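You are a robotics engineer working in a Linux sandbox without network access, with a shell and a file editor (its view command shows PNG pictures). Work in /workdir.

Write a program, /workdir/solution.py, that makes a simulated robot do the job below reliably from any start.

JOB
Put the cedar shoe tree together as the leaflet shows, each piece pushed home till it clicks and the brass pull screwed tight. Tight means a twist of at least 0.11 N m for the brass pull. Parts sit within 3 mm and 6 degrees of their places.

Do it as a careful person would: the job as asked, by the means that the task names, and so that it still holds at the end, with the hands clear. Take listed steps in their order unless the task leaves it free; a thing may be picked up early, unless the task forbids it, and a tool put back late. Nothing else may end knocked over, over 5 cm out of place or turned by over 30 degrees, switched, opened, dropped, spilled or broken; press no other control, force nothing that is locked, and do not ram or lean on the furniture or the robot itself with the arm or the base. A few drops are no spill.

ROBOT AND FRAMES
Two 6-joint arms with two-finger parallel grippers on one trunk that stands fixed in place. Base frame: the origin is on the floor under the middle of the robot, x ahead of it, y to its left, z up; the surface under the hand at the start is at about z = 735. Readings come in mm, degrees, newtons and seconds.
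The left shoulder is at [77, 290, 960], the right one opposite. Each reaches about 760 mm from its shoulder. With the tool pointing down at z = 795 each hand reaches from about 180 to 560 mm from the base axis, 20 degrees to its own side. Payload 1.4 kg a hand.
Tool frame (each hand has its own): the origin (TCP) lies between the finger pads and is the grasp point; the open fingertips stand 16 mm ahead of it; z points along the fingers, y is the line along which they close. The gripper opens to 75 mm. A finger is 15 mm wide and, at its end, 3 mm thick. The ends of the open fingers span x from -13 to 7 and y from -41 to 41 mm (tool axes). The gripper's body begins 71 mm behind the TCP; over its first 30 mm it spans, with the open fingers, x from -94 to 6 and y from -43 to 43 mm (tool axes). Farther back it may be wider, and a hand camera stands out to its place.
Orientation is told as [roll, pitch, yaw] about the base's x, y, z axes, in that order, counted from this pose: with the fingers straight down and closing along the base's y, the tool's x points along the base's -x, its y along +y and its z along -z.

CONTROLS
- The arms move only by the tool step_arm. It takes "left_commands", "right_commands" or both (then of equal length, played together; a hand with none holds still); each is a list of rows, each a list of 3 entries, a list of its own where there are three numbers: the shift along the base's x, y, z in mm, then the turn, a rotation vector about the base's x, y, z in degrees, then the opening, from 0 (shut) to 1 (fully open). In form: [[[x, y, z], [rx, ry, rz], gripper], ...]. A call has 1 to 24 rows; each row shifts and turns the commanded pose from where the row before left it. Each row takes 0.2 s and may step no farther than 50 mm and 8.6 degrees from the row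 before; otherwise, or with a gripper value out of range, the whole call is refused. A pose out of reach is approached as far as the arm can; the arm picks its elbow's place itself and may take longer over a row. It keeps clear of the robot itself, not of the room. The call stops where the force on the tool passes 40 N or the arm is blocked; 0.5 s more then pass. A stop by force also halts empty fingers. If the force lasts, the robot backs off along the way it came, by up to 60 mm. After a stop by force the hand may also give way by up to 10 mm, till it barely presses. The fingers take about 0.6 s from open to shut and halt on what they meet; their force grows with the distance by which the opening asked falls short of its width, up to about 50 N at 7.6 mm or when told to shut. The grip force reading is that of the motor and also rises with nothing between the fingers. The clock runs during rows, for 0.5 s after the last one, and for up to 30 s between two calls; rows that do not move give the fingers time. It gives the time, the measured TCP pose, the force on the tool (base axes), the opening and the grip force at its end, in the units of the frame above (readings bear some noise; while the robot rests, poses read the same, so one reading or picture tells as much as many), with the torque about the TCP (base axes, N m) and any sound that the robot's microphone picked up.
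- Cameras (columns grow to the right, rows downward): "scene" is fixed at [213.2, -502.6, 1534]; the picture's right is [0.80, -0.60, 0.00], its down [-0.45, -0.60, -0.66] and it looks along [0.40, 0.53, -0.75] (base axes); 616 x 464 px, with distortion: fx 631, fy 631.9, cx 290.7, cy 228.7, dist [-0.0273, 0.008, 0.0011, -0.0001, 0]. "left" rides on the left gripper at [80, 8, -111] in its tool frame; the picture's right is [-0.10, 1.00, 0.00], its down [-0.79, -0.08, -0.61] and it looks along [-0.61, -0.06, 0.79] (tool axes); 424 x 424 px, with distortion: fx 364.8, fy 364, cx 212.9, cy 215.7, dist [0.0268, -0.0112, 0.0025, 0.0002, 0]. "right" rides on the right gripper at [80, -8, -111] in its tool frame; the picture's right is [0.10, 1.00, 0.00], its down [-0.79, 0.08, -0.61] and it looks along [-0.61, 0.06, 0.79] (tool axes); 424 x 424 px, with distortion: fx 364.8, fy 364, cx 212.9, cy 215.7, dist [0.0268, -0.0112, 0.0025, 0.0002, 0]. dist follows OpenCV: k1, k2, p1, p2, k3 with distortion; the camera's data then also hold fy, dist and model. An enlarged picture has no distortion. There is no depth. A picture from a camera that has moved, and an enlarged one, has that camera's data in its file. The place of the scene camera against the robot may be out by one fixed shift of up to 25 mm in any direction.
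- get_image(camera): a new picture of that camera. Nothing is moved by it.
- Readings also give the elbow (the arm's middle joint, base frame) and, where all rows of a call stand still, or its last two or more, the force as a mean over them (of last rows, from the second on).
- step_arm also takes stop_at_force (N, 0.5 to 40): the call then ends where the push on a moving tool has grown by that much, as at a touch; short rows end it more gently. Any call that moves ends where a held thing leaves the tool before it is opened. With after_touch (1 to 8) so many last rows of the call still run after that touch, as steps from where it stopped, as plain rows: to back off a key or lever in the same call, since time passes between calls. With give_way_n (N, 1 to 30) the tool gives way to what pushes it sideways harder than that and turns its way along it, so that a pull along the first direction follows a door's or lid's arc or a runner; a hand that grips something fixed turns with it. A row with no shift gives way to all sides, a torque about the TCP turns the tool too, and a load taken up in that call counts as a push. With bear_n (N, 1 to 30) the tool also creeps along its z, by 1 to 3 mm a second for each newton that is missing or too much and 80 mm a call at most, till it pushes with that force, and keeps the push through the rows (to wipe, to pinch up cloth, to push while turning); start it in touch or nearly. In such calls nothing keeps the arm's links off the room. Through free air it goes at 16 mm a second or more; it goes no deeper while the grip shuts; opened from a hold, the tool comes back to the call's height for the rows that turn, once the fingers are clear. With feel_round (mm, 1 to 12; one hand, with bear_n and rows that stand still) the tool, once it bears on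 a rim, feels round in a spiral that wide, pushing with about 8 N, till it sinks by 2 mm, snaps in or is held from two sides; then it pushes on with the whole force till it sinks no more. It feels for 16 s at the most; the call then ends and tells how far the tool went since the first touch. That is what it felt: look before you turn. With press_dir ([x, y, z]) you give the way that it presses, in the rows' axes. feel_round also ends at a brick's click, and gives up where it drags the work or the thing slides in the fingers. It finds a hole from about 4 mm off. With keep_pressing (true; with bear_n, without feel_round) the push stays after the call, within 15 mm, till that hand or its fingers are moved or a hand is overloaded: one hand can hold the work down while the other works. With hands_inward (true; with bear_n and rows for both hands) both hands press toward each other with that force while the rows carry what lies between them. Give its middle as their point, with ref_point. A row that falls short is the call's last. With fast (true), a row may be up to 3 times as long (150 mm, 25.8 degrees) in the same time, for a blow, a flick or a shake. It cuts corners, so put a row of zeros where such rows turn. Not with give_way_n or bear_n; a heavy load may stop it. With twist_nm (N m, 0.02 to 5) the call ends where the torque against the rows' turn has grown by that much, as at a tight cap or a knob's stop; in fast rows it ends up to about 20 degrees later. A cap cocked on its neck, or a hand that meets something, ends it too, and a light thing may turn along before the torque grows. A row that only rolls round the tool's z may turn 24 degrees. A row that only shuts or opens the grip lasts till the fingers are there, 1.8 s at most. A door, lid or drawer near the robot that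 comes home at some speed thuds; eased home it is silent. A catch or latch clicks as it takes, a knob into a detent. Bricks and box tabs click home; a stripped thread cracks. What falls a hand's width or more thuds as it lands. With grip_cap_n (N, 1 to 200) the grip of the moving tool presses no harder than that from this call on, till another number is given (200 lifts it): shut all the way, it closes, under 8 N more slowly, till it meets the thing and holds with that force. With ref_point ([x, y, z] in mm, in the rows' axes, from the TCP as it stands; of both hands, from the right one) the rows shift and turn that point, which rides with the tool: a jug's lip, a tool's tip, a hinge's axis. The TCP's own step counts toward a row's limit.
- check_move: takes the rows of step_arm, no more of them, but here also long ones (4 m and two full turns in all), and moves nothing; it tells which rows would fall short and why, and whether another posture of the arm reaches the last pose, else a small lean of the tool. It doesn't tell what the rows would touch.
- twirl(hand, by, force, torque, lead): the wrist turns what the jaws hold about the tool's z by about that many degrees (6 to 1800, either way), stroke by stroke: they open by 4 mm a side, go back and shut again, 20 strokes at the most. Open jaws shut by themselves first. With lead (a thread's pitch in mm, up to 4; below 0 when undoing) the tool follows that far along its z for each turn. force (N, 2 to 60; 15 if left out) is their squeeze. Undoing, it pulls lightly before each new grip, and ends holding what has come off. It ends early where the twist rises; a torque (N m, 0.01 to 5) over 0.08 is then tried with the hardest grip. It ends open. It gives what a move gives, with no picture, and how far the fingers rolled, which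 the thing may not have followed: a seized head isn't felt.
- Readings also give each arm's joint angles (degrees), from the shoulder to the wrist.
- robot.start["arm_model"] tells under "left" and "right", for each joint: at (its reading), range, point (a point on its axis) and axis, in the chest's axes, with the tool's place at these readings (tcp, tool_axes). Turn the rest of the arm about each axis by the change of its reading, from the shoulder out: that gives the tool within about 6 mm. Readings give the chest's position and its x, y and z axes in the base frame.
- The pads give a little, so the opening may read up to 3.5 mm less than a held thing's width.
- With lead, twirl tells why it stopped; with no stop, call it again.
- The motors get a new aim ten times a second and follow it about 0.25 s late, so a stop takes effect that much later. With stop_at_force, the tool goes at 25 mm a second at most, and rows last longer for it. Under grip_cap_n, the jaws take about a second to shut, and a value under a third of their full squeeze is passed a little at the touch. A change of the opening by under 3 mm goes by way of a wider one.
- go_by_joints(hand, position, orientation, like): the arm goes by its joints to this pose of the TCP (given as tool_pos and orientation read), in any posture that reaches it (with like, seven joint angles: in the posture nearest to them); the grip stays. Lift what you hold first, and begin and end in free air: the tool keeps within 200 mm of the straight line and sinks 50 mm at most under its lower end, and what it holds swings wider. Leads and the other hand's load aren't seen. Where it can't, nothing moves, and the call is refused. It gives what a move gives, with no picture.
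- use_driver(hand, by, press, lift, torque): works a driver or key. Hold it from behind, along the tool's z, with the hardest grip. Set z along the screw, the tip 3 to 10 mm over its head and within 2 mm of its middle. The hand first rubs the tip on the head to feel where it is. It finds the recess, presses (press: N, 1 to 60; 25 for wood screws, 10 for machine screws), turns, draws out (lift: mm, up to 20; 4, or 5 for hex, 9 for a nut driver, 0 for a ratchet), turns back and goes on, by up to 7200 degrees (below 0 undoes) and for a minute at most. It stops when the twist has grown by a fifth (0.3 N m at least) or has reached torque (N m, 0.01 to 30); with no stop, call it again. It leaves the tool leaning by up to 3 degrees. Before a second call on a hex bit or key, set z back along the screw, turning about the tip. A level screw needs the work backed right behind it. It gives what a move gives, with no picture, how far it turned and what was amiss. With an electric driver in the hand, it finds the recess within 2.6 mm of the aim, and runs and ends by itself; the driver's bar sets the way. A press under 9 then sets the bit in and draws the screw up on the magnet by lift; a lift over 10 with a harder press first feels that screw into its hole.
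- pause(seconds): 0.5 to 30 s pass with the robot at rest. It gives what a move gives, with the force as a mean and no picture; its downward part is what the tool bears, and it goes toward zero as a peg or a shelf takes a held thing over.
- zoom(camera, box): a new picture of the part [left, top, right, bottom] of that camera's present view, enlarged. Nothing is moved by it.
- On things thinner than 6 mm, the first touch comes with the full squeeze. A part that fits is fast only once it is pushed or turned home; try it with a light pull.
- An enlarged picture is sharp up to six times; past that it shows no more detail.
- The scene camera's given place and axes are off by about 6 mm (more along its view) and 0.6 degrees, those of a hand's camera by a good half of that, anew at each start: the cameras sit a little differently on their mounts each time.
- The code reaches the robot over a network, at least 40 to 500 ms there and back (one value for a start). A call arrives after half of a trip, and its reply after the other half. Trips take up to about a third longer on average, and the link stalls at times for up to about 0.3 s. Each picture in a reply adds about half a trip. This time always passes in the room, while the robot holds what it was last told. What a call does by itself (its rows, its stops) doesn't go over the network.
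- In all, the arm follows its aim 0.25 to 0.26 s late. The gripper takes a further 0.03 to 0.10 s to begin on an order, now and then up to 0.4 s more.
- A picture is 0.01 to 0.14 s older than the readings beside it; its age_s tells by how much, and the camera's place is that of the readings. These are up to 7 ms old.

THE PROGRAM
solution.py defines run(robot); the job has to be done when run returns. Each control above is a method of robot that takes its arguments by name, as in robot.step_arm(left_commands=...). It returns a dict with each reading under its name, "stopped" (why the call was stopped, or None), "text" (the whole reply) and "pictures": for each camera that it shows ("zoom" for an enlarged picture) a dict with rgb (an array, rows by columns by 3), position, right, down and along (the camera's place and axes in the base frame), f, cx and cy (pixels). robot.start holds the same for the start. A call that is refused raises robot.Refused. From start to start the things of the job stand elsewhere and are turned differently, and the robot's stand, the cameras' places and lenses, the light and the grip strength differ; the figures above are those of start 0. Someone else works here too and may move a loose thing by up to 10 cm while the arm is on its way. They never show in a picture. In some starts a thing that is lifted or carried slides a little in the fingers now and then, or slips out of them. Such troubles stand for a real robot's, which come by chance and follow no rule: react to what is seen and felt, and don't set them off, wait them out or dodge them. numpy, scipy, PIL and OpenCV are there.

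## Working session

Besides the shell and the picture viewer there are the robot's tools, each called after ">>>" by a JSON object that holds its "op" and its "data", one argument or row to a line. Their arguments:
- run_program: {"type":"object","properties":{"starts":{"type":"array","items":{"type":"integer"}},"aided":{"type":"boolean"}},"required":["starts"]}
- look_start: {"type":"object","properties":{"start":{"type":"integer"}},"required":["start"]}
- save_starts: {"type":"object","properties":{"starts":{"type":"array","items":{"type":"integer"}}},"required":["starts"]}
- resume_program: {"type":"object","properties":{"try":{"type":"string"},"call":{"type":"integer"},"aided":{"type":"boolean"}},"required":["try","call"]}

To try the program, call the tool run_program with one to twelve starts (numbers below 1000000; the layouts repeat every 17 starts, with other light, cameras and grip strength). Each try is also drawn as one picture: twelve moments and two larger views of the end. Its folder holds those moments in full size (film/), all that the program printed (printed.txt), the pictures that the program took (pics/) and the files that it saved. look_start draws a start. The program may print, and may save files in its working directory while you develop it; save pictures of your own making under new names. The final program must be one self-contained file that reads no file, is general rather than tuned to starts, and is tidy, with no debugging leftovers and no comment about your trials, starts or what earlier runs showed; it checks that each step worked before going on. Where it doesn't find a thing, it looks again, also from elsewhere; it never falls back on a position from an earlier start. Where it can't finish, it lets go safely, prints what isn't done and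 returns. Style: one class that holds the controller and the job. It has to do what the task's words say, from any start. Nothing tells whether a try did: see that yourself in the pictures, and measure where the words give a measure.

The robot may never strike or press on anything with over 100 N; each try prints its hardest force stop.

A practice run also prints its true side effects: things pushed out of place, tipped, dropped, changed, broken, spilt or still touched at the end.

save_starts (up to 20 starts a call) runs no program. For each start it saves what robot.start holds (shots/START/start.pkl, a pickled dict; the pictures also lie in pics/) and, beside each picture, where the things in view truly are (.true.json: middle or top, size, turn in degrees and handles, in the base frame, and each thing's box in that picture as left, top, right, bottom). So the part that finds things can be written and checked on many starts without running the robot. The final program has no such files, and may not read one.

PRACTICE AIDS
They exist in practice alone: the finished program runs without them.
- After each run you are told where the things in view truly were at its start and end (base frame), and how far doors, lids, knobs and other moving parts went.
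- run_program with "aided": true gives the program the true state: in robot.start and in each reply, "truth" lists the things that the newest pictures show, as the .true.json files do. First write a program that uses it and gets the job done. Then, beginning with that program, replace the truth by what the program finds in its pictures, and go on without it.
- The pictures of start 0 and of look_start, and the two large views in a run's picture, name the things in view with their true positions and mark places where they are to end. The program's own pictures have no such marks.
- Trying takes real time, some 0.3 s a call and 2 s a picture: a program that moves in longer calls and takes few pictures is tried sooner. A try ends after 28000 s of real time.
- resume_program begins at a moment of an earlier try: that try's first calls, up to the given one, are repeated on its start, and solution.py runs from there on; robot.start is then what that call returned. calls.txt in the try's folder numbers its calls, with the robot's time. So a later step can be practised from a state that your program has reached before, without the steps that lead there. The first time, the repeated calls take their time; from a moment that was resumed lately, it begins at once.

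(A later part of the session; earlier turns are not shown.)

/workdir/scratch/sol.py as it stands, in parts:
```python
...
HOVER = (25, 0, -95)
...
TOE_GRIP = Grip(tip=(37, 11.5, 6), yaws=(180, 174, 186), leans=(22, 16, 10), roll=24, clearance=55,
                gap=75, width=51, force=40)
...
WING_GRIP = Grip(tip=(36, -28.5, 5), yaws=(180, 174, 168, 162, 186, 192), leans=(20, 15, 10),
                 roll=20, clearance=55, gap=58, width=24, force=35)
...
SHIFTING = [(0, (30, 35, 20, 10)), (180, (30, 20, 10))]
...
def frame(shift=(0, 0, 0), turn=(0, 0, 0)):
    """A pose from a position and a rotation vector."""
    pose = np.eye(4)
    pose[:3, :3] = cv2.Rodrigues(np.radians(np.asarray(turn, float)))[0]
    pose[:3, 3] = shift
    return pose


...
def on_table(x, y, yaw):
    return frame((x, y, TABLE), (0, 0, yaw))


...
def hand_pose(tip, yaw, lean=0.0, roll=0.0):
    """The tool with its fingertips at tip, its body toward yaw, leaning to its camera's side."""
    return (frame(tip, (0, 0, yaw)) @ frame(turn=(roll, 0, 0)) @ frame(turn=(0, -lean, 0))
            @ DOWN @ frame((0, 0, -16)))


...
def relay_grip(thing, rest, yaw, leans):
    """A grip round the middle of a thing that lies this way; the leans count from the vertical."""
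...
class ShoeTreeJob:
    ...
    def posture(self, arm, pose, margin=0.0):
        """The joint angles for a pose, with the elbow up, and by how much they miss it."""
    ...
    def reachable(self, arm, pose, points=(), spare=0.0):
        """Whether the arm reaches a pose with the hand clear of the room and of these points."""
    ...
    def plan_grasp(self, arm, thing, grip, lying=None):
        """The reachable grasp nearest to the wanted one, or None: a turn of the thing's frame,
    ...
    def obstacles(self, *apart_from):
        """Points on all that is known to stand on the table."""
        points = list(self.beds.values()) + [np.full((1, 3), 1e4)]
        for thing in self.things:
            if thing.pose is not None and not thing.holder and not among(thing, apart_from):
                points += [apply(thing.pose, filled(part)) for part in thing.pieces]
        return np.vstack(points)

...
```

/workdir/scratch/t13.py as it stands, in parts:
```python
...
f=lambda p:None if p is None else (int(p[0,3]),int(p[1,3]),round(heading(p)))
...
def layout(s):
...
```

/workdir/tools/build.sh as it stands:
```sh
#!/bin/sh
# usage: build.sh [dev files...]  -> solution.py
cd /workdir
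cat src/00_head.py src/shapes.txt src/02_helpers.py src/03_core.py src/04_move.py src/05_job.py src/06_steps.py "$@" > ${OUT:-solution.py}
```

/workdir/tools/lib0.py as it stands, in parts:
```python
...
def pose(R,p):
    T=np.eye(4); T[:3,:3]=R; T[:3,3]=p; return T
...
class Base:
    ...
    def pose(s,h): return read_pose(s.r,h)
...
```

View /workdir/runs/059_start129/film.png

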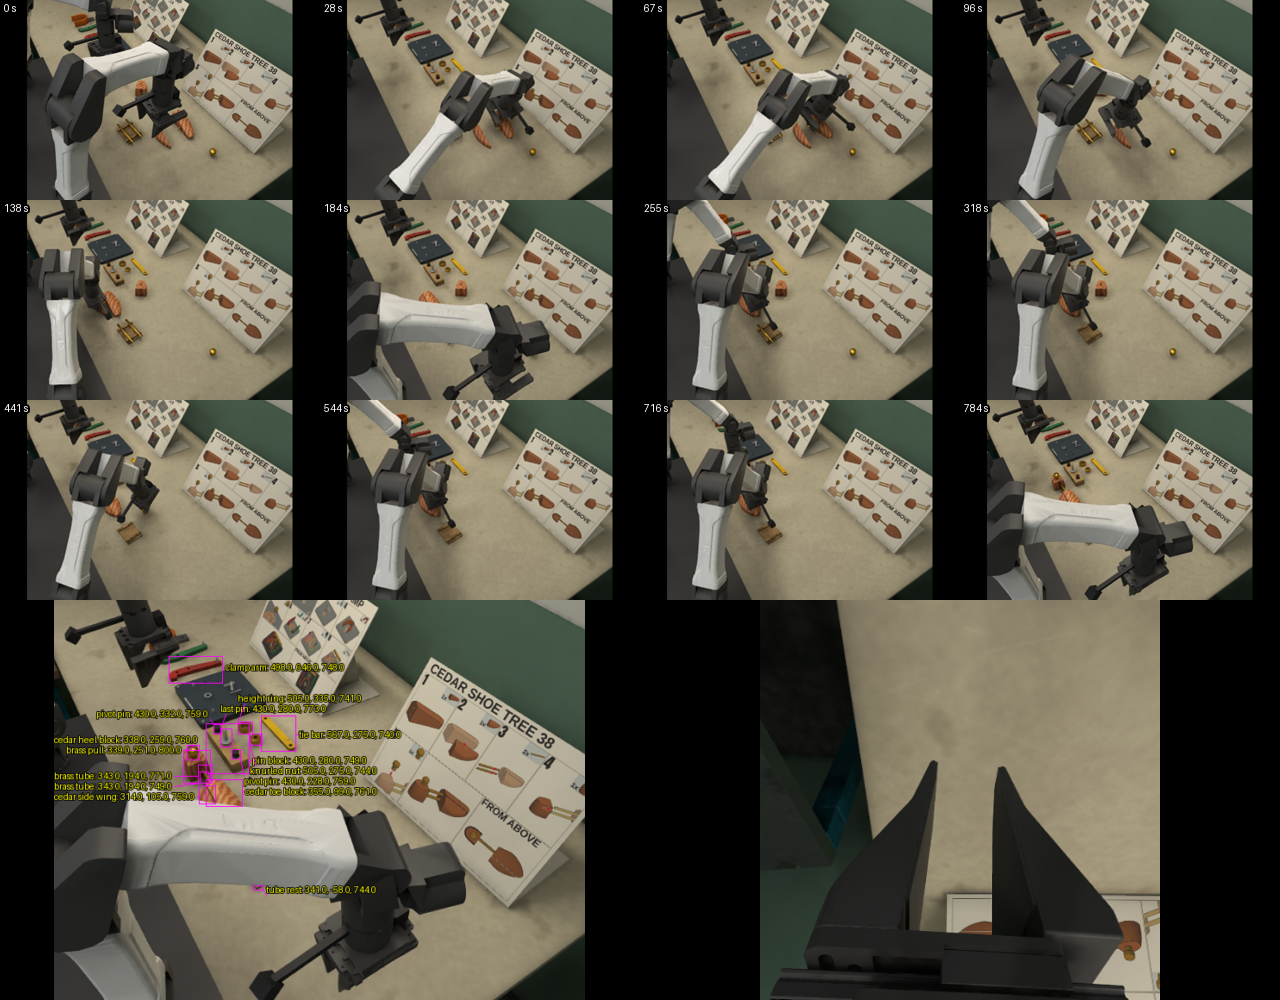

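>>> {"op": "run_program", "data": {
  "starts": [138,139,140,141,142,143,144,145,146,147,148,149]
}}

```text
start 138: the program ran to its end; ended at 985 s after 505 calls; force stops 0; side effects: none; picture: runs/060_start138/film.png
truly, at the start (base frame, mm): cedar toe block middle [549.0, -249.0, 761.0], turned -168.0 degrees; cedar side wing middle [442.0, -255.0, 759.0], turned -78.0 degrees; brass tube middle [459.0, -73.0, 753.0], turned -170.0 degrees; brass tube middle [498.0, -65.0, 753.0], turned -170.0 degrees; cedar heel block middle [518.0, 44.0, 760.0], turned 18.0 degrees; pivot pin middle [430.0, 128.0, 759.0], turned 180.0 degrees; last pin middle [430.0, 180.0, 773.0], turned 180.0 degrees; pin block middle [430.0, 180.0, 749.0], turned -90.0 degrees; pivot pin middle [430.0, 232.0, 759.0], turned 180.0 degrees; knurled nut middle [505.0, 175.0, 744.0], turned 180.0 degrees; tube rest middle [479.0, -69.0, 744.0], turned -80.0 degrees; height ring middle [505.0, 235.0, 741.0], turned 180.0 degrees; tie bar middle [567.0, 175.0, 740.0], turned -88.0 degrees; shoe tree leaflet middle [690.0, -186.0, 868.0], turned -91.0 degrees
truly, at the end (base frame, mm): cedar toe block middle [355.0, -138.0, 761.0], turned -156.0 degrees; cedar side wing middle [314.0, -130.0, 759.0], turned 127.0 degrees; brass tube middle [347.0, -43.0, 749.0], turned 179.0 degrees; brass tube middle [346.0, -43.0, 771.0], turned -1.0 degrees; cedar heel block middle [344.0, 22.0, 760.0], turned -6.0 degrees; brass pull middle [345.0, 14.0, 800.0], turned -62.0 degrees; pivot pin middle [430.0, 232.0, 759.0], turned 180.0 degrees; last pin middle [430.0, 180.0, 773.0], turned 180.0 degrees; pin block middle [430.0, 180.0, 749.0], turned -90.0 degrees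; height ring middle [505.0, 235.0, 741.0], turned 180.0 degrees; pivot pin middle [430.0, 128.0, 759.0], turned 180.0 degrees; knurled nut middle [505.0, 175.0, 744.0], turned 180.0 degrees; tie bar middle [567.0, 175.0, 740.0], turned -88.0 degrees; tube rest middle [481.0, -69.0, 744.0], turned -80.0 degrees
Trouble with the heel block: the heel block has slid in the fingers.
Trouble with the brass pull: the brass pull has slipped out of the fingers.
The shoe tree is put together.

start 139: the program ran to its end; ended at 839 s after 416 calls; force stops 0; side effects: none; picture: runs/060_start139/film.png
truly, at the start (base frame, mm): cedar toe block middle [549.0, -49.0, 761.0], turned -168.0 degrees; cedar side wing middle [513.0, -188.0, 759.0], turned -40.0 degrees; brass tube middle [379.0, 108.0, 753.0], turned -154.0 degrees; brass tube middle [415.0, 125.0, 753.0], turned -154.0 degrees; cedar heel block middle [521.0, 112.0, 760.0], turned 4.0 degrees; brass pull middle [392.0, -120.0, 749.0], turned 135.0 degrees; tube rest middle [398.0, 117.0, 744.0], turned -64.0 degrees; pivot pin middle [430.0, 328.0, 759.0], turned 180.0 degrees; last pin middle [430.0, 380.0, 773.0], turned 180.0 degrees; pin block middle [430.0, 380.0, 749.0], turned -90.0 degrees; knurled nut middle [505.0, 375.0, 744.0], turned 180.0 degrees; shoe tree leaflet middle [711.0, -20.0, 868.0], turned -89.0 degrees; tie bar middle [567.0, 375.0, 740.0], turned -88.0 degrees; height ring middle [505.0, 435.0, 741.0], turned 180.0 degrees
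truly, at the end (base frame, mm): cedar toe block middle [311.0, -161.0, 761.0], turned -166.0 degrees; cedar side wing middle [269.0, -154.0, 759.0], turned 176.0 degrees; brass tube middle [300.0, -66.0, 771.0], turned 0.0 degrees; brass tube middle [300.0, -66.0, 749.0], turned 180.0 degrees; cedar heel block middle [297.0, -1.0, 760.0], turned -5.0 degrees; brass pull middle [298.0, -9.0, 800.0], turned -146.0 degrees; pin block middle [430.0, 380.0, 749.0], turned -90.0 degrees; tube rest middle [398.0, 118.0, 744.0], turned -65.0 degrees
Trouble with the heel block: the heel block has slid in the fingers.
The shoe tree is put together.

start 140: the program ran to its end; ended at 659 s after 360 calls; force stops 0; side effects: none; picture: runs/060_start140/film.png
truly, at the start (base frame, mm): cedar toe block middle [549.0, -99.0, 761.0], turned -168.0 degrees; cedar side wing middle [452.0, -161.0, 759.0], turned -59.0 degrees; brass tube middle [525.0, 75.0, 753.0], turned 173.0 degrees; brass tube middle [565.0, 70.0, 753.0], turned 173.0 degrees; cedar heel block middle [444.0, 153.0, 760.0], turned -12.0 degrees; brass pull middle [631.0, -109.0, 749.0], turned 40.0 degrees; pivot pin middle [430.0, 278.0, 759.0], turned 180.0 degrees; last pin middle [430.0, 330.0, 773.0], turned 180.0 degrees; pin block middle [430.0, 330.0, 749.0], turned -90.0 degrees; tube rest middle [545.0, 72.0, 744.0], turned -97.0 degrees; knurled nut middle [505.0, 325.0, 744.0], turned 180.0 degrees; height ring middle [505.0, 385.0, 741.0], turned 180.0 degrees; tie bar middle [567.0, 325.0, 740.0], turned -88.0 degrees
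truly, at the end (base frame, mm): cedar toe block middle [349.0, -146.0, 761.0], turned -165.0 degrees; cedar side wing middle [308.0, -139.0, 759.0], turned -175.0 degrees; brass tube middle [337.0, -51.0, 749.0], turned -180.0 degrees; brass tube middle [337.0, -51.0, 771.0], turned -180.0 degrees; cedar heel block middle [333.0, 14.0, 760.0], turned -4.0 degrees; brass pull middle [334.0, 6.0, 800.0], turned 119.0 degrees; tie bar middle [567.0, 325.0, 740.0], turned -88.0 degrees
The shoe tree is put together.

start 141: the program ran to its end; ended at 804 s after 355 calls; force stops 0; side effects: none; picture: runs/060_start141/film.png
truly, at the start (base frame, mm): cedar toe block middle [549.0, -149.0, 761.0], turned -168.0 degrees; cedar side wing middle [474.0, -129.0, 759.0], turned -44.0 degrees; brass tube middle [373.0, -9.0, 753.0], turned -147.0 degrees; brass tube middle [407.0, 13.0, 753.0], turned -147.0 degrees; cedar heel block middle [516.0, 119.0, 760.0], turned 22.0 degrees; brass pull middle [450.0, -330.0, 749.0], turned -148.0 degrees; last pin middle [430.0, 280.0, 773.0], turned 180.0 degrees; pin block middle [430.0, 280.0, 749.0], turned -90.0 degrees; pivot pin middle [430.0, 228.0, 759.0], turned 180.0 degrees; height ring middle [505.0, 335.0, 741.0], turned 180.0 degrees; clamp arm middle [498.0, 646.0, 748.0], turned -93.0 degrees; tie bar middle [567.0, 275.0, 740.0], turned -88.0 degrees
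truly, at the end (base frame, mm): cedar toe block middle [338.0, 114.0, 761.0], turned -171.0 degrees; cedar side wing middle [297.0, 121.0, 759.0], turned -158.0 degrees; brass tube middle [328.0, 208.0, 749.0], turned 179.0 degrees; brass tube middle [328.0, 208.0, 771.0], turned 179.0 degrees; cedar heel block middle [326.0, 273.0, 760.0], turned -5.0 degrees; brass pull middle [326.0, 266.0, 800.0], turned -69.0 degrees; pivot pin middle [430.0, 332.0, 759.0], turned 180.0 degrees; last pin middle [430.0, 280.0, 773.0], turned 180.0 degrees; pin block middle [430.0, 280.0, 749.0], turned -90.0 degrees; pivot pin middle [430.0, 228.0, 759.0], turned 180.0 degrees; height ring middle [505.0, 335.0, 741.0], turned 180.0 degrees; knurled nut middle [505.0, 275.0, 744.0], turned 180.0 degrees; tie bar middle [567.0, 275.0, 740.0], turned -88.0 degrees
The shoe tree is put together.

start 142: the program ran to its end; ended at 116 s after 48 calls; force stops 0; side effects: none; picture: runs/060_start142/film.png
truly, at the start (base frame, mm): cedar toe block middle [499.0, -49.0, 761.0], turned -168.0 degrees; cedar side wing middle [484.0, -184.0, 759.0], turned -12.0 degrees; brass tube middle [361.0, 142.0, 753.0], turned 142.0 degrees; brass tube middle [392.0, 117.0, 753.0], turned 142.0 degrees; cedar heel block middle [517.0, 211.0, 760.0], turned 32.0 degrees; brass pull middle [580.0, 14.0, 749.0], turned 82.0 degrees; pivot pin middle [380.0, 328.0, 759.0], turned -180.0 degrees; tube rest middle [377.0, 129.0, 744.0], turned -128.0 degrees; last pin middle [380.0, 380.0, 773.0], turned 180.0 degrees; pin block middle [380.0, 380.0, 749.0], turned -90.0 degrees; knurled nut middle [455.0, 375.0, 744.0], turned -180.0 degrees; tie bar middle [517.0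, 375.0, 740.0], turned -88.0 degrees; height ring middle [455.0, 435.0, 741.0], turned -180.0 degrees
truly, at the end (base frame, mm): cedar toe block middle [313.0, -208.0, 761.0], turned -178.0 degrees; cedar side wing middle [398.0, -201.0, 759.0], turned -1.0 degrees; brass tube middle [361.0, 142.0, 753.0], turned 142.0 degrees; brass tube middle [392.0, 117.0, 753.0], turned 142.0 degrees; cedar heel block middle [517.0, 211.0, 760.0], turned 32.0 degrees; brass pull middle [580.0, 14.0, 749.0], turned 82.0 degrees; last pin middle [380.0, 380.0, 773.0], turned 180.0 degrees; pivot pin middle [380.0, 432.0, 759.0], turned -180.0 degrees; pivot pin middle [380.0, 328.0, 759.0], turned -180.0 degrees; pin block middle [380.0, 380.0, 749.0], turned -90.0 degrees; knurled nut middle [455.0, 375.0, 744.0], turned -180.0 degrees; height ring middle [455.0, 435.0, 741.0], turned -180.0 degrees; tie bar middle [517.0, 375.0, 740.0], turned -88.0 degrees; tube rest middle [377.0, 129.0, 744.0], turned -128.0 degrees
Trouble with the side wing: the side wing is out of reach.
Trouble with the side wing: the side wing is out of reach.
Trouble with the side wing: the side wing is out of reach.
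Trouble with the side wing: the side wing is out of reach.
Trouble with the side wing: the side wing is out of reach.
Trouble with the side wing: the side wing is out of reach.
Trouble with the side wing: the side wing is out of reach.
Trouble with the side wing: the side wing is out of reach.
Not fitted: side wing, first tube, second tube, heel block, brass pull.

start 143: the program ran to its end; ended at 818 s after 388 calls; force stops 0; side effects: none; picture: runs/060_start143/film.png
truly, at the start (base frame, mm): cedar toe block middle [599.0, -149.0, 761.0], turned -168.0 degrees; cedar side wing middle [504.0, -201.0, 759.0], turned -12.0 degrees; brass tube middle [398.0, -2.0, 753.0], turned 174.0 degrees; brass tube middle [437.0, -6.0, 753.0], turned 174.0 degrees; cedar heel block middle [488.0, 148.0, 760.0], turned -15.0 degrees; brass pull middle [532.0, -291.0, 749.0], turned -12.0 degrees; tube rest middle [418.0, -4.0, 744.0], turned -96.0 degrees; last pin middle [480.0, 280.0, 773.0], turned 180.0 degrees; pin block middle [480.0, 280.0, 749.0], turned -90.0 degrees; pivot pin middle [480.0, 332.0, 759.0], turned 180.0 degrees; height ring middle [555.0, 335.0, 741.0], turned 180.0 degrees; tie bar middle [617.0, 275.0, 740.0], turned -88.0 degrees
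truly, at the end (base frame, mm): cedar toe block middle [340.0, -142.0, 761.0], turned 6.0 degrees; cedar side wing middle [300.0, -133.0, 759.0], turned -49.0 degrees; brass tube middle [334.0, -47.0, 771.0], turned -2.0 degrees; brass tube middle [334.0, -47.0, 749.0], turned 173.0 degrees; cedar heel block middle [334.0, 18.0, 760.0], turned 167.0 degrees; brass pull middle [334.0, 11.0, 800.0], turned 64.0 degrees; pivot pin middle [480.0, 332.0, 759.0], turned 180.0 degrees; last pin middle [480.0, 280.0, 773.0], turned 180.0 degrees; pin block middle [480.0, 280.0, 749.0], turned -90.0 degrees; pivot pin middle [480.0, 228.0, 759.0], turned 180.0 degrees; height ring middle [555.0, 335.0, 741.0], turned 180.0 degrees; knurled nut middle [555.0, 275.0, 744.0], turned 180.0 degrees; tie bar middle [617.0, 275.0, 740.0], turned -88.0 degrees; clamp arm middle [548.0, 646.0, 748.0], turned -93.0 degrees; tube rest middle [419.0, -5.0, 744.0], turned -96.0 degrees
Trouble with the side wing: the toe block has slid in the fingers.
The shoe tree is put together.

start 144: the program ran to its end; ended at 894 s after 496 calls; force stops 0; side effects: none; picture: runs/060_start144/film.png
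truly, at the start (base frame, mm): cedar toe block middle [599.0, -249.0, 761.0], turned -168.0 degrees; cedar side wing middle [512.0, -284.0, 759.0], turned -27.0 degrees; brass tube middle [478.0, -103.0, 753.0], turned 163.0 degrees; brass tube middle [517.0, -115.0, 753.0], turned 163.0 degrees; cedar heel block middle [538.0, 35.0, 760.0], turned -14.0 degrees; brass pull middle [515.0, -396.0, 749.0], turned 22.0 degrees; pivot pin middle [480.0, 128.0, 759.0], turned 180.0 degrees; last pin middle [480.0, 180.0, 773.0], turned 180.0 degrees; pin block middle [480.0, 180.0, 749.0], turned -90.0 degrees; pivot pin middle [480.0, 232.0, 759.0], turned 180.0 degrees; knurled nut middle [555.0, 175.0, 744.0], turned 180.0 degrees; tube rest middle [498.0, -109.0, 744.0], turned -107.0 degrees; height ring middle [555.0, 235.0, 741.0], turned 180.0 degrees; tie bar middle [617.0, 175.0, 740.0], turned -88.0 degrees
truly, at the end (base frame, mm): cedar toe block middle [336.0, -142.0, 761.0], turned -10.0 degrees; cedar side wing middle [295.0, -132.0, 759.0], turned 22.0 degrees; brass tube middle [332.0, -47.0, 749.0], turned -4.0 degrees; brass tube middle [332.0, -47.0, 771.0], turned -4.0 degrees; cedar heel block middle [333.0, 18.0, 760.0], turned 178.0 degrees; brass pull middle [333.0, 11.0, 800.0], turned 98.0 degrees; pivot pin middle [480.0, 232.0, 759.0], turned 180.0 degrees; last pin middle [480.0, 180.0, 773.0], turned 180.0 degrees; pin block middle [480.0, 180.0, 749.0], turned -90.0 degrees; clamp arm middle [548.0, 546.0, 748.0], turned -93.0 degrees; height ring middle [555.0, 235.0, 741.0], turned 180.0 degrees; pivot pin middle [480.0, 128.0, 759.0], turned 180.0 degrees; tube rest middle [496.0, -111.0, 744.0], turned -106.0 degrees; knurled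 nut middle [555.0, 175.0, 744.0], turned 180.0 degrees; clamp arm middle [548.0, 643.0, 748.0], turned -87.0 degrees
The shoe tree is put together.

start 145: the program ran to its end; ended at 717 s after 394 calls; force stops 0; side effects: none; picture: runs/060_start145/film.png
truly, at the start (base frame, mm): cedar toe block middle [499.0, -99.0, 761.0], turned -168.0 degrees; cedar side wing middle [434.0, -178.0, 759.0], turned -53.0 degrees; brass tube middle [399.0, 62.0, 753.0], turned 171.0 degrees; brass tube middle [438.0, 56.0, 753.0], turned 171.0 degrees; cedar heel block middle [443.0, 183.0, 760.0], turned 26.0 degrees; brass pull middle [333.0, -120.0, 749.0], turned 51.0 degrees; pivot pin middle [380.0, 278.0, 759.0], turned 180.0 degrees; last pin middle [380.0, 330.0, 773.0], turned 180.0 degrees; pin block middle [380.0, 330.0, 749.0], turned -90.0 degrees; tube rest middle [419.0, 59.0, 744.0], turned -99.0 degrees; pivot pin middle [380.0, 382.0, 759.0], turned 180.0 degrees; knurled nut middle [455.0, 325.0, 744.0], turned 180.0 degrees; tie bar middle [517.0, 325.0, 740.0], turned -88.0 degrees; height ring middle [455.0, 385.0, 741.0], turned 180.0 degrees; shoe tree leaflet middle [725.0, -84.0, 868.0], turned -72.0 degrees
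truly, at the end (base frame, mm): cedar toe block middle [321.0, -10.0, 761.0], turned -6.0 degrees; cedar side wing middle [280.0, -3.0, 759.0], turned 53.0 degrees; brass tube middle [312.0, 84.0, 771.0], turned 179.0 degrees; brass tube middle [312.0, 84.0, 749.0], turned 179.0 degrees; cedar heel block middle [309.0, 149.0, 760.0], turned -179.0 degrees; brass pull middle [310.0, 142.0, 800.0], turned 130.0 degrees; pin block middle [380.0, 330.0, 749.0], turned -90.0 degrees; pivot pin middle [380.0, 278.0, 759.0], turned 180.0 degrees; height ring middle [455.0, 385.0, 741.0], turned 180.0 degrees; knurled nut middle [455.0, 325.0, 744.0], turned 180.0 degrees; tie bar middle [517.0, 325.0, 740.0], turned -88.0 degrees; clamp arm middle [448.0, 696.0, 748.0], turned -93.0 degrees; tube rest middle [417.0, 59.0, 744.0], turned -98.0 degrees
The shoe tree is put together.

start 146: the program ran to its end; ended at 764 s after 419 calls; force stops 0; side effects: none; picture: runs/060_start146/film.png
truly, at the start (base frame, mm): cedar toe block middle [549.0, -149.0, 761.0], turned -168.0 degrees; cedar side wing middle [430.0, -150.0, 759.0], turned -50.0 degrees; brass tube middle [321.0, -60.0, 753.0], turned -173.0 degrees; brass tube middle [361.0, -55.0, 753.0], turned -173.0 degrees; cedar heel block middle [493.0, 116.0, 760.0], turned -10.0 degrees; brass pull middle [561.0, -300.0, 749.0], turned -40.0 degrees; pivot pin middle [430.0, 228.0, 759.0], turned 180.0 degrees; tube rest middle [341.0, -57.0, 744.0], turned -83.0 degrees; last pin middle [430.0, 280.0, 773.0], turned 180.0 degrees; pin block middle [430.0, 280.0, 749.0], turned -90.0 degrees; knurled nut middle [505.0, 275.0, 744.0], turned 180.0 degrees; height ring middle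 [505.0, 335.0, 741.0], turned 180.0 degrees; tie bar middle [567.0, 275.0, 740.0], turned -88.0 degrees
truly, at the end (base frame, mm): cedar toe block middle [379.0, 96.0, 761.0], turned -171.0 degrees; cedar side wing middle [337.0, 98.0, 759.0], turned -141.0 degrees; brass tube middle [357.0, 189.0, 771.0], turned -174.0 degrees; brass tube middle [357.0, 189.0, 749.0], turned -174.0 degrees; cedar heel block middle [347.0, 253.0, 760.0], turned 3.0 degrees; brass pull middle [348.0, 246.0, 800.0], turned 99.0 degrees; pivot pin middle [430.0, 332.0, 759.0], turned 180.0 degrees; last pin middle [430.0, 280.0, 773.0], turned 180.0 degrees; pin block middle [430.0, 280.0, 749.0], turned -90.0 degrees; pivot pin middle [430.0, 228.0, 759.0], turned 180.0 degrees; height ring middle [505.0, 335.0, 741.0], turned 180.0 degrees; knurled nut middle [505.0, 275.0, 744.0], turned 180.0 degrees; tie bar middle [567.0, 275.0, 740.0], turned -88.0 degrees; tube rest middle [338.0, -58.0, 744.0], turned -83.0 degrees
Trouble with the side wing: the side wing does not go onto its pins.
The shoe tree is put together.

start 147: the program ran to its end; ended at 918 s after 412 calls; force stops 0; side effects: none; picture: runs/060_start147/film.png
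truly, at the start (base frame, mm): cedar toe block middle [599.0, -199.0, 761.0], turned -168.0 degrees; cedar side wing middle [493.0, -188.0, 759.0], turned -57.0 degrees; brass tube middle [473.0, -13.0, 753.0], turned 177.0 degrees; brass tube middle [513.0, -15.0, 753.0], turned 177.0 degrees; cedar heel block middle [494.0, 106.0, 760.0], turned 33.0 degrees; brass pull middle [595.0, -86.0, 749.0], turned 34.0 degrees; pivot pin middle [480.0, 178.0, 759.0], turned 180.0 degrees; last pin middle [480.0, 230.0, 773.0], turned 180.0 degrees; pin block middle [480.0, 230.0, 749.0], turned -90.0 degrees; pivot pin middle [480.0, 282.0, 759.0], turned 180.0 degrees; tube rest middle [493.0, -14.0, 744.0], turned -93.0 degrees; height ring middle [555.0, 285.0, 741.0], turned 180.0 degrees; tie bar middle [617.0, 225.0, 740.0], turned -88.0 degrees
truly, at the end (base frame, mm): cedar toe block middle [329.0, -127.0, 761.0], turned -6.0 degrees; cedar side wing middle [288.0, -120.0, 759.0], turned 11.0 degrees; brass tube middle [319.0, -33.0, 771.0], turned 180.0 degrees; brass tube middle [319.0, -33.0, 749.0], turned 0.0 degrees; cedar heel block middle [316.0, 32.0, 760.0], turned -178.0 degrees; brass pull middle [316.0, 25.0, 800.0], turned 111.0 degrees; last pin middle [480.0, 230.0, 773.0], turned 180.0 degrees; pin block middle [480.0, 230.0, 749.0], turned -90.0 degrees; pivot pin middle [480.0, 178.0, 759.0], turned 180.0 degrees; height ring middle [555.0, 285.0, 741.0], turned 180.0 degrees; knurled nut middle [555.0, 225.0, 744.0], turned 180.0 degrees; tie bar middle [617.0, 225.0, 740.0], turned -88.0 degrees
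Trouble with the side wing: the toe block is not where it should be.
The shoe tree is put together.

start 148: the program ran to its end; ended at 675 s after 369 calls; force stops 0; side effects: none; picture: runs/060_start148/film.png
truly, at the start (base frame, mm): cedar toe block middle [549.0, -149.0, 761.0], turned -168.0 degrees; cedar side wing middle [492.0, -238.0, 759.0], turned -47.0 degrees; brass tube middle [498.0, 22.0, 753.0], turned -149.0 degrees; brass tube middle [532.0, 42.0, 753.0], turned -149.0 degrees; cedar heel block middle [558.0, 143.0, 760.0], turned 27.0 degrees; brass pull middle [393.0, -201.0, 749.0], turned -79.0 degrees; pivot pin middle [430.0, 228.0, 759.0], turned 180.0 degrees; last pin middle [430.0, 280.0, 773.0], turned 180.0 degrees; pin block middle [430.0, 280.0, 749.0], turned -90.0 degrees; pivot pin middle [430.0, 332.0, 759.0], turned 180.0 degrees; knurled nut middle [505.0, 275.0, 744.0], turned 180.0 degrees; tube rest middle [515.0, 32.0, 744.0], turned -59.0 degrees; height ring middle [505.0, 335.0, 741.0], turned 180.0 degrees; tie bar middle [567.0, 275.0, 740.0], turned -88.0 degrees
truly, at the end (base frame, mm): cedar toe block middle [327.0, -137.0, 761.0], turned -166.0 degrees; cedar side wing middle [286.0, -130.0, 759.0], turned 135.0 degrees; brass tube middle [317.0, -42.0, 771.0], turned 179.0 degrees; brass tube middle [317.0, -42.0, 749.0], turned 179.0 degrees; cedar heel block middle [314.0, 23.0, 760.0], turned -5.0 degrees; brass pull middle [314.0, 15.0, 800.0], turned -31.0 degrees; pivot pin middle [430.0, 332.0, 759.0], turned 180.0 degrees; last pin middle [430.0, 280.0, 773.0], turned 180.0 degrees; pin block middle [430.0, 280.0, 749.0], turned -90.0 degrees; pivot pin middle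 [430.0, 228.0, 759.0], turned 180.0 degrees; height ring middle [505.0, 335.0, 741.0], turned 180.0 degrees; knurled nut middle [505.0, 275.0, 744.0], turned 180.0 degrees; tie bar middle [567.0, 275.0, 740.0], turned -88.0 degrees; clamp arm middle [498.0, 646.0, 748.0], turned -93.0 degrees
The shoe tree is put together.

start 149: the program ran to its end; ended at 713 s after 371 calls; force stops 0; side effects: none; picture: runs/060_start149/film.png
truly, at the start (base frame, mm): cedar toe block middle [549.0, -199.0, 761.0], turned -168.0 degrees; cedar side wing middle [462.0, -225.0, 759.0], turned -17.0 degrees; brass tube middle [504.0, -35.0, 753.0], turned -166.0 degrees; brass tube middle [543.0, -26.0, 753.0], turned -166.0 degrees; cedar heel block middle [480.0, 98.0, 760.0], turned 8.0 degrees; brass pull middle [445.0, -105.0, 749.0], turned 64.0 degrees; pivot pin middle [430.0, 178.0, 759.0], turned 180.0 degrees; last pin middle [430.0, 230.0, 773.0], turned 180.0 degrees; pin block middle [430.0, 230.0, 749.0], turned -90.0 degrees; pivot pin middle [430.0, 282.0, 759.0], turned 180.0 degrees; knurled nut middle [505.0, 225.0, 744.0], turned 180.0 degrees; tube rest middle [524.0, -31.0, 744.0], turned -76.0 degrees; height ring middle [505.0, 285.0, 741.0], turned 180.0 degrees; tie bar middle [567.0, 225.0, 740.0], turned -88.0 degrees; shoe tree leaflet middle [735.0, -117.0, 868.0], turned -93.0 degrees
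truly, at the end (base frame, mm): cedar toe block middle [322.0, -136.0, 761.0], turned 161.0 degrees; cedar side wing middle [281.0, -127.0, 759.0], turned -151.0 degrees; brass tube middle [315.0, -41.0, 749.0], turned -2.0 degrees; brass tube middle [315.0, -41.0, 771.0], turned -2.0 degrees; cedar heel block middle [314.0, 24.0, 760.0], turned 18.0 degrees; brass pull middle [314.0, 17.0, 800.0], turned 139.0 degrees; pivot pin middle [430.0, 282.0, 759.0], turned 180.0 degrees; last pin middle [430.0, 230.0, 773.0], turned 180.0 degrees; pin block middle [430.0, 230.0, 749.0], turned -90.0 degrees; pivot pin middle [430.0, 178.0, 759.0], turned 180.0 degrees; height ring middle [505.0, 285.0, 741.0], turned 180.0 degrees; knurled nut middle [505.0, 225.0, 744.0], turned 180.0 degrees; tie bar middle [567.0, 225.0, 740.0], turned -88.0 degrees
The shoe tree is put together.
```

View /workdir/runs/060_start142/film.png

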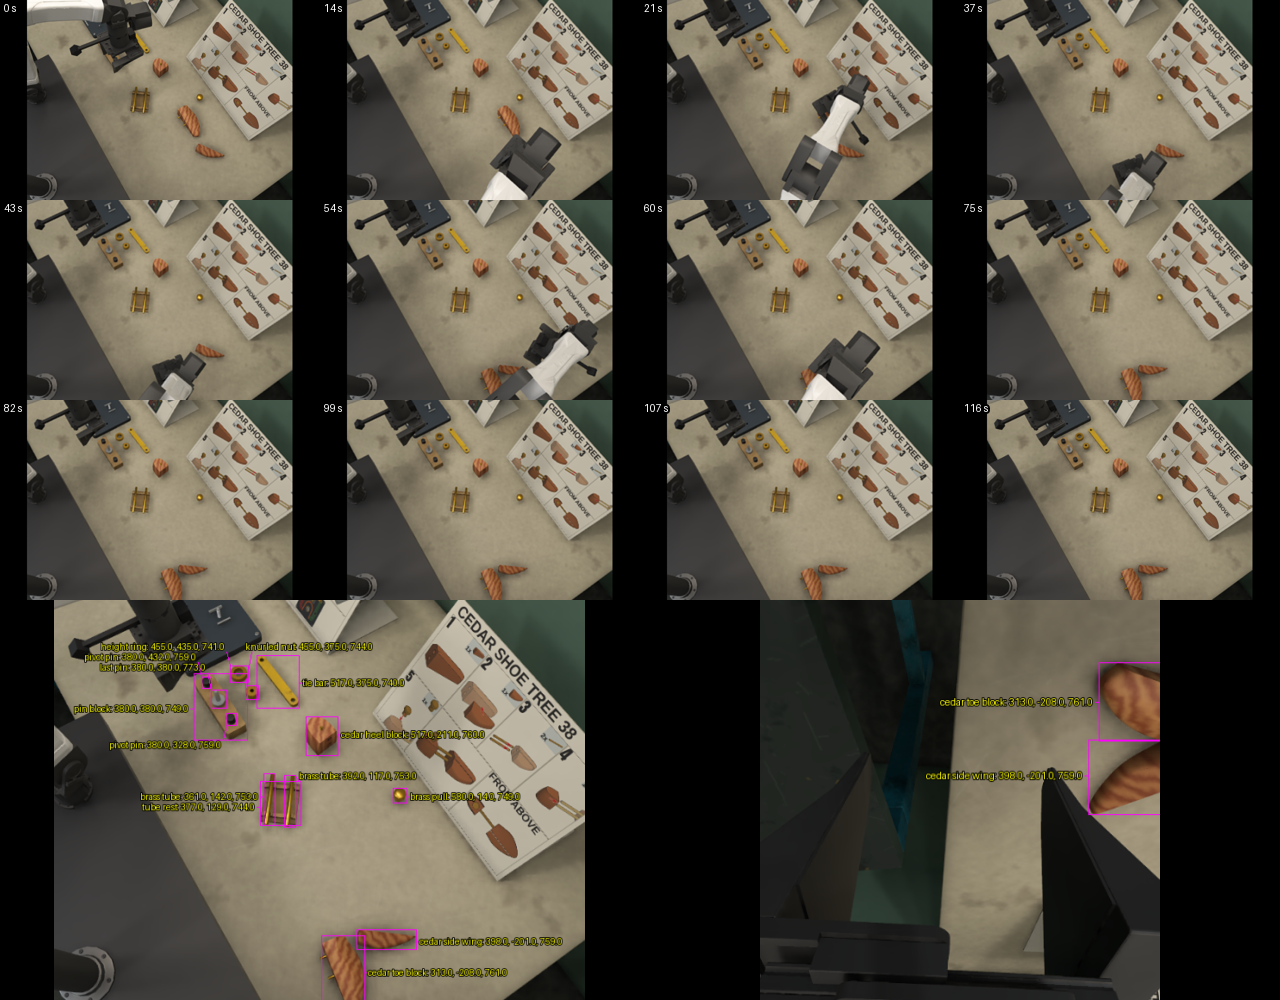

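```bash
cd /workdir && ls runs/060_start142/pics | head -40; cat runs/060_start142/calls.txt | tr '\n' ';'; echo; cat tools/pics.py; cat tools/offline.py; cat scratch/t2.py | head -40
```

```text
000_left.json
000_left.png
000_right.json
000_right.png
000_scene.json
000_scene.png
002_right.json
002_right.png
005_left.json
005_left.png
009_right.json
009_right.png
012_right.json
012_right.png
019_right.json
019_right.png
023_right.json
023_right.png
025_right.json
025_right.png
032_right.json
032_right.png
034_right.json
034_right.png
038_right.json
038_right.png
042_right.json
042_right.png
046_right.json
046_right.png
050_right.json
050_right.png
054_right.json
054_right.png
058_right.json
058_right.png
062_right.json
062_right.png
1 3.0 s step_arm;2 3.4 s get_image;3 7.4 s step_arm;4 7.9 s get_image;5 13.8 s step_arm;6 17.9 s step_arm;7 18.2 s get_image;8 21.1 s step_arm;9 21.4 s get_image;10 23.2 s step_arm;11 25.5 s step_arm;12 27.0 s step_arm;13 28.5 s step_arm;14 30.9 s step_arm;15 31.2 s get_image;16 37.4 s step_arm;17 38.4 s step_arm;18 38.8 s get_image;19 40.5 s step_arm;20 40.8 s get_image;21 42.9 s step_arm;22 44.4 s step_arm;23 46.7 s step_arm;24 48.9 s step_arm;25 49.3 s get_image;26 53.8 s step_arm;27 54.1 s get_image;28 60.1 s step_arm;29 60.5 s get_image;30 65.6 s step_arm;31 69.4 s step_arm;32 69.7 s get_image;33 74.5 s step_arm;34 77.6 s step_arm;35 78.0 s get_image;36 82.4 s step_arm;37 85.4 s step_arm;38 85.7 s get_image;39 90.5 s step_arm;40 93.7 s step_arm;41 94.0 s get_image;42 98.8 s step_arm;43 101.9 s step_arm;44 102.4 s get_image;45 107.3 s step_arm;46 110.4 s step_arm;47 110.7 s get_image;48 115.6 s step_arm;
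"""pics.py run first count cols width"""
import sys,glob,cv2,numpy as np,os
run,first,count,cols,w=sys.argv[1],*map(int,sys.argv[2:6])
fs=[f for f in sorted(glob.glob(f'runs/{run}/pics/*.png')) if int(os.path.basename(f)[:3])>=first][:count]
ims=[]
for f in fs:
    im=cv2.resize(cv2.imread(f),(w,w),interpolation=cv2.INTER_CUBIC); cv2.putText(im,os.path.basename(f)[:-4],(4,16),0,.55,(255,0,0),1,cv2.LINE_AA); ims.append(im)
while len(ims)%cols: ims.append(ims[0]*0)
cv2.imwrite('scratch/a.png',np.vstack([np.hstack(ims[i:i+cols]) for i in range(0,len(ims),cols)]))
import sys,pickle,json,time,importlib.util,subprocess,os
import numpy as np,cv2
sys.path.insert(0,'tools'); from mont import montage
np.set_printoptions(suppress=True,linewidth=200,precision=1)
subprocess.run('tools/build.sh',env=dict(os.environ,OUT='scratch/sol.py'),check=True)
sys.path.insert(0,'scratch'); import sol; from sol import *
class Fake:
    def __init__(s,st): s.start=st; s.reply=st
    def get_image(s,camera): return s.reply
def draw(job,view,rgb,things,k=1):
    im=cv2.resize(np.ascontiguousarray(rgb[...,::-1]),None,fx=k,fy=k)
    for t in things:
        if t is not None and t.pose is None: continue
        pieces=t.pieces if t else view.grippers[view.arm.name][:2]
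        for part in pieces:
            P,n=outline(view,part,job.seen_from(view,t),4)
            for p in project(view,P):
                if abs(p).max()<2000: cv2.circle(im,tuple(np.round(((p+.5)*k-.5)*4).astype(int)),3,(0,255,0) if t else (255,255,0),-1,cv2.LINE_AA,2)
    return im
def replay(path):
    before,r=pickle.load(open(path,'rb')); job=ShoeTreeJob.__new__(ShoeTreeJob); job.__dict__.update(pickle.loads(before))
    refresh(job); job.robot=Fake(r); name=list(r['pictures'])[0]; arm=getattr(job,name); view=job.picture(arm)
    return job,view,r['pictures'][name]['rgb']

def refresh(job):
    new=ShoeTreeJob(Fake(pickle.load(open('shots/2/start.pkl','rb'))))
    for t in job.things:
        n=[o for o in new.things if o.name==t.name][0]
        merged=len(t.pieces)>1 and t.name=='toe block'
        for k,v in n.__dict__.items():
            if k not in('pose','holder') : setattr(t,k,v)
        if merged: t.pieces=t.pieces+new.wing.pieces

def load(path):
    before,r=pickle.load(open(path,'rb')); job=ShoeTreeJob.__new__(ShoeTreeJob); job.__dict__.update(pickle.loads(before))
    new=ShoeTreeJob(Fake(pickle.load(open('shots/2/start.pkl','rb'))))
    for k,v in new.__dict__.items(): job.__dict__.setdefault(k,v)
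    for a,b in list(zip(job.arms,new.arms))+[(t,[o for o in new.things if o.name==t.name][0]) for t in job.things]:
        for k,v in b.__dict__.items(): a.__dict__.setdefault(k,v)
        if hasattr(b,'rests'): a.rests=b.rests
    job.robot=Fake(r); name=list(r['pictures'])[0]; arm=getattr(job,name)
    return job,arm,r['pictures'][name]['rgb']
def edges(job,view,rgb,thing,pieces,pose,k=3,crop=True):
    """green: close edge, yellow: edge but far, red: none"""
    im=cv2.resize(np.ascontiguousarray(rgb[...,::-1]),None,fx=k,fy=k,interpolation=cv2.INTER_CUBIC); allp=[]
    others=[solid(p,q,MARGINS[p.material]) for p,q in job.solids(view,thing)]
    for part in pieces:
        scale=max(apply(pose,part.points)[:,2].mean(),60)/view.focal[0]
        P,N=outline(view,part,pose,max(2,1.2/scale)); px=project(view,P)
        keep=((px>5)&(px<view.size-6)).all(1)
        keep[keep]=~covered(P[keep],part.material,others+[solid(o,pose,.3) for o in pieces if o is not part])
        if not keep.any(): continue
        P,N,px=P[keep],N[keep],px[keep]; off,found=find_edges(view,px,N,part.material,np.ceil(max(1.5,.8/scale))); allp.append(px)
        for p,o,f in zip(px,off,found):
            cv2.circle(im,tuple(np.round(((p+.5)*k-.5)*4).astype(int)),6,(0,0,255) if not f else (0,255,0) if abs(o*scale)<max(.45,.8*scale) else (0,255,255),-1,cv2.LINE_AA,2)
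    if crop and allp:
        px=np.vstack(allp); c=(px.min(0)+px.max(0))/2; h=max((px.max(0)-px.min(0)).max()/2+15,40)
        M=np.float32([[1,0,-(c[0]-h)*k],[0,1,-(c[1]-h)*k]]); im=cv2.warpAffine(im,M,(int(2*h*k),)*2); im=cv2.resize(im,(600,600))
    return im
def fresh(start): return ShoeTreeJob(Fake(pickle.load(open(f'shots/{start}/start.pkl','rb'))))
def feed(job,run,name,gap=75.):
    """makes the job's next picture the saved one of a clean run"""
    pic=json.load(open(f'runs/{run}/pics/{name}.json')); pic['rgb']=cv2.imread(f'runs/{run}/pics/{name}.png')[...,::-1].copy()
    arm=getattr(job,name[4:]); arm.gap=gap; pose=camera_pose(pic)@inverse(arm.camera)
    job.note_pose(arm,pose,job.posture(arm,pose)[0]); job.robot.reply={'pictures':{arm.name:pic}}
    return arm,pic['rgb']
__import__('sys').path.insert(0,'tools')
from offline import *
st=pickle.load(open('shots/6/start.pkl','rb')); job=ShoeTreeJob(Fake(st))
arm=job.right
for q in([0,40,120,30,90,0],[0,60,60,80,90,0],[0,70,40,88,90,0],[0,80,20,88,90,0],[0,40,120,30,90,50],[-30,40,120,30,90,0]):
    T=forward(arm,np.array(q,float))[0]; print(q,T[:3,3],T[:3,2],heading(T@DOWN))
def truth(s):
    T={}
    for c in('scene','left','right'):
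        for t in json.load(open(f'shots/{s}/pics/000_{c}.true.json'))['things']: T[t['name']]=t
    P={}
    for n,k,dy,c in(('toe','cedar toe block',78.3,(58,13,0)),('wing','cedar side wing',-40.7,(51,-27.4,0)),('heel','cedar heel block',-113.5,(-31.4,1.4,0)),('rest','tube rest',0,(0,0,0)),('pull','brass pull',0,(0,0,0))):
        t=T[k]; P[n]=on_table(*t['centre'][:2],t['yaw']+dy)@frame(-np.array(c))
    return P
if __name__=='__main__':
  for s in range(17):
    P=truth(s); out=[]
    for n,arm,tip,yaw,leans in(('toe',job.right,(37,11.5,6),180,(25,)),('wing',job.right,(33,-28.5,15),180,(20,)),('heel',job.left,(-25,0,12),0,(25,)),('rest',job.left,(-10,20,9),0,(25,)),('rest',job.left,(-10,-20,9),0,(25,))):
        ok=[]
        for lean in leans:
            for roll in sorted(range(-30,31,3),key=abs):
                G=P[n]@hand_pose(tip,yaw,lean,roll)
                if job.reachable(arm,G) and job.reachable(arm,G@frame((25,0,-95))): ok.append((lean,roll)); break
        out.append(f'{n} {ok}')
    print(s,*out)
```

```bash
cd /workdir && cat > scratch/t20.py <<'EOF'
__import__('sys').path.insert(0,'tools'); __import__('sys').path.insert(0,'scratch')
from t13 import *
j=layout(6)
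j.toe.pose=on_table(313,-208,-178+78.3)@frame((-58,-13,0))
j.wing.pose=on_table(398,-201,-1-40.7)@frame((-51,27.4,0))
print(f(j.toe.pose),f(j.wing.pose))
g=WING_GRIP; pts=j.obstacles(j.wing)
for arm in j.arms:
  print(arm.name, j.plan_grasp(arm,j.wing,g), 'toe',j.plan_grasp(arm,j.toe,TOE_GRIP) is not None)
  for lean in g.leans:
    for yaw in g.yaws:
        p=j.wing.pose@hand_pose(g.tip,yaw,lean)
        print(lean,yaw,j.reachable(arm,p),j.reachable(arm,p,pts),j.reachable(arm,p@frame(HOVER),pts),j.posture(arm,p)[0].round(),end=' | ')
    print()
  for way in SHIFTING:
    print(way,j.plan_grasp(arm,j.wing,relay_grip(j.wing,j.wing.rests[0],*way)) is not None)
EOF
python scratch/t20.py; python tools/pics.py 060_start142 25 6 3 424
```

```text
(309, -148, -100) (378, -146, -42)
left None toe False
20 180 False False False [  66.   86.   14.   83.   89. -118.] | 20 174 False False False [  68.   86.   14.   84.   92. -118.] | 20 168 False False False [  69.   87.   14.   85.   95. -118.] | 20 162 False False False [ 44.  87.  14.  85.  86. 118.] | 20 186 False False False [  65.   86.   14.   82.   87. -118.] | 20 192 False False False [  63.   86.   14.   82.   84. -118.] | 
15 180 False False False [  67.   86.   14.   82.   92. -118.] | 15 174 False False False [  68.   87.   14.   83.   94. -118.] | 15 168 False False False [  70.   87.   14.   84.   97. -118.] | 15 162 False False False [ 43.  87.  14.  84.  83. 118.] | 15 186 False False False [  65.   86.   14.   81.   90. -118.] | 15 192 False False False [  64.   86.   14.   81.   88. -118.] | 
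10 180 False False False [  67.   87.   14.   81.   95. -118.] | 10 174 False False False [  69.   87.   14.   82.   97. -118.] | 10 168 False False False [  70.   87.   14.   83.   99. -118.] | 10 162 False False False [ 43.  87.  14.  83.  81. 118.] | 10 186 False False False [  66.   86.   14.   80.   93. -118.] | 10 192 False False False [  65.   86.   14.   79.   91. -118.] | 
(0, (30, 35, 20, 10)) True
(180, (30, 20, 10)) False
right namespace(cost=28.0, turn=array([[1., 0., 0., 0.],
       [0., 1., 0., 0.],
       [0., 0., 1., 0.],
       [0., 0., 0., 1.]]), pose=array([[  0.9,  -0.3,  -0.2,  38.6],
       [ -0.3,  -1. ,   0.1, -29.4],
       [ -0.2,   0. ,  -1. ,  20.8],
       [  0. ,   0. ,   0. ,   1. ]]), square=array([[  1. ,  -0. ,  -0.2,  38.8],
       [ -0. ,  -1. ,   0. , -28.5],
       [ -0.2,   0. ,  -1. ,  20.8],
       [  0. ,   0. ,   0. ,   1. ]])) toe True
20 180 False False False [  18.   37.  109.   43.   74. -118.] | 20 174 False False False [  15.   37.  109.   43.   72. -118.] | 20 168 False False False [  15.   36.  111.   41.   71. -112.] | 20 162 True True False [  15.   36.  112.   38.   71. -106.] | 20 186 False False False [  20.   37.  109.   43.   77. -118.] | 20 192 False False False [  23.   38.  109.   44.   79. -118.] | 
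15 180 False False False [  19.   35.  112.   40.   78. -118.] | 15 174 False False False [  18.   35.  112.   39.   76. -115.] | 15 168 False False False [  18.   35.  113.   37.   76. -109.] | 15 162 True True False [  18.   34.  114.   35.   75. -103.] | 15 186 False False False [  22.   35.  112.   40.   80. -118.] | 15 192 False False False [  24.   35.  112.   40.   82. -118.] | 
10 180 False False False [  20.   34.  115.   36.   81. -118.] | 10 174 False False False [  20.   34.  115.   35.   81. -112.] | 10 168 True True False [  20.   34.  115.   34.   80. -106.] | 10 162 True True True [  20.   34.  115.   33.   80. -100.] | 10 186 False False False [  23.   34.  115.   36.   83. -118.] | 10 192 False False False [  25.   34.  116.   36.   85. -118.] | 
(0, (30, 35, 20, 10)) True
(180, (30, 20, 10)) False
```

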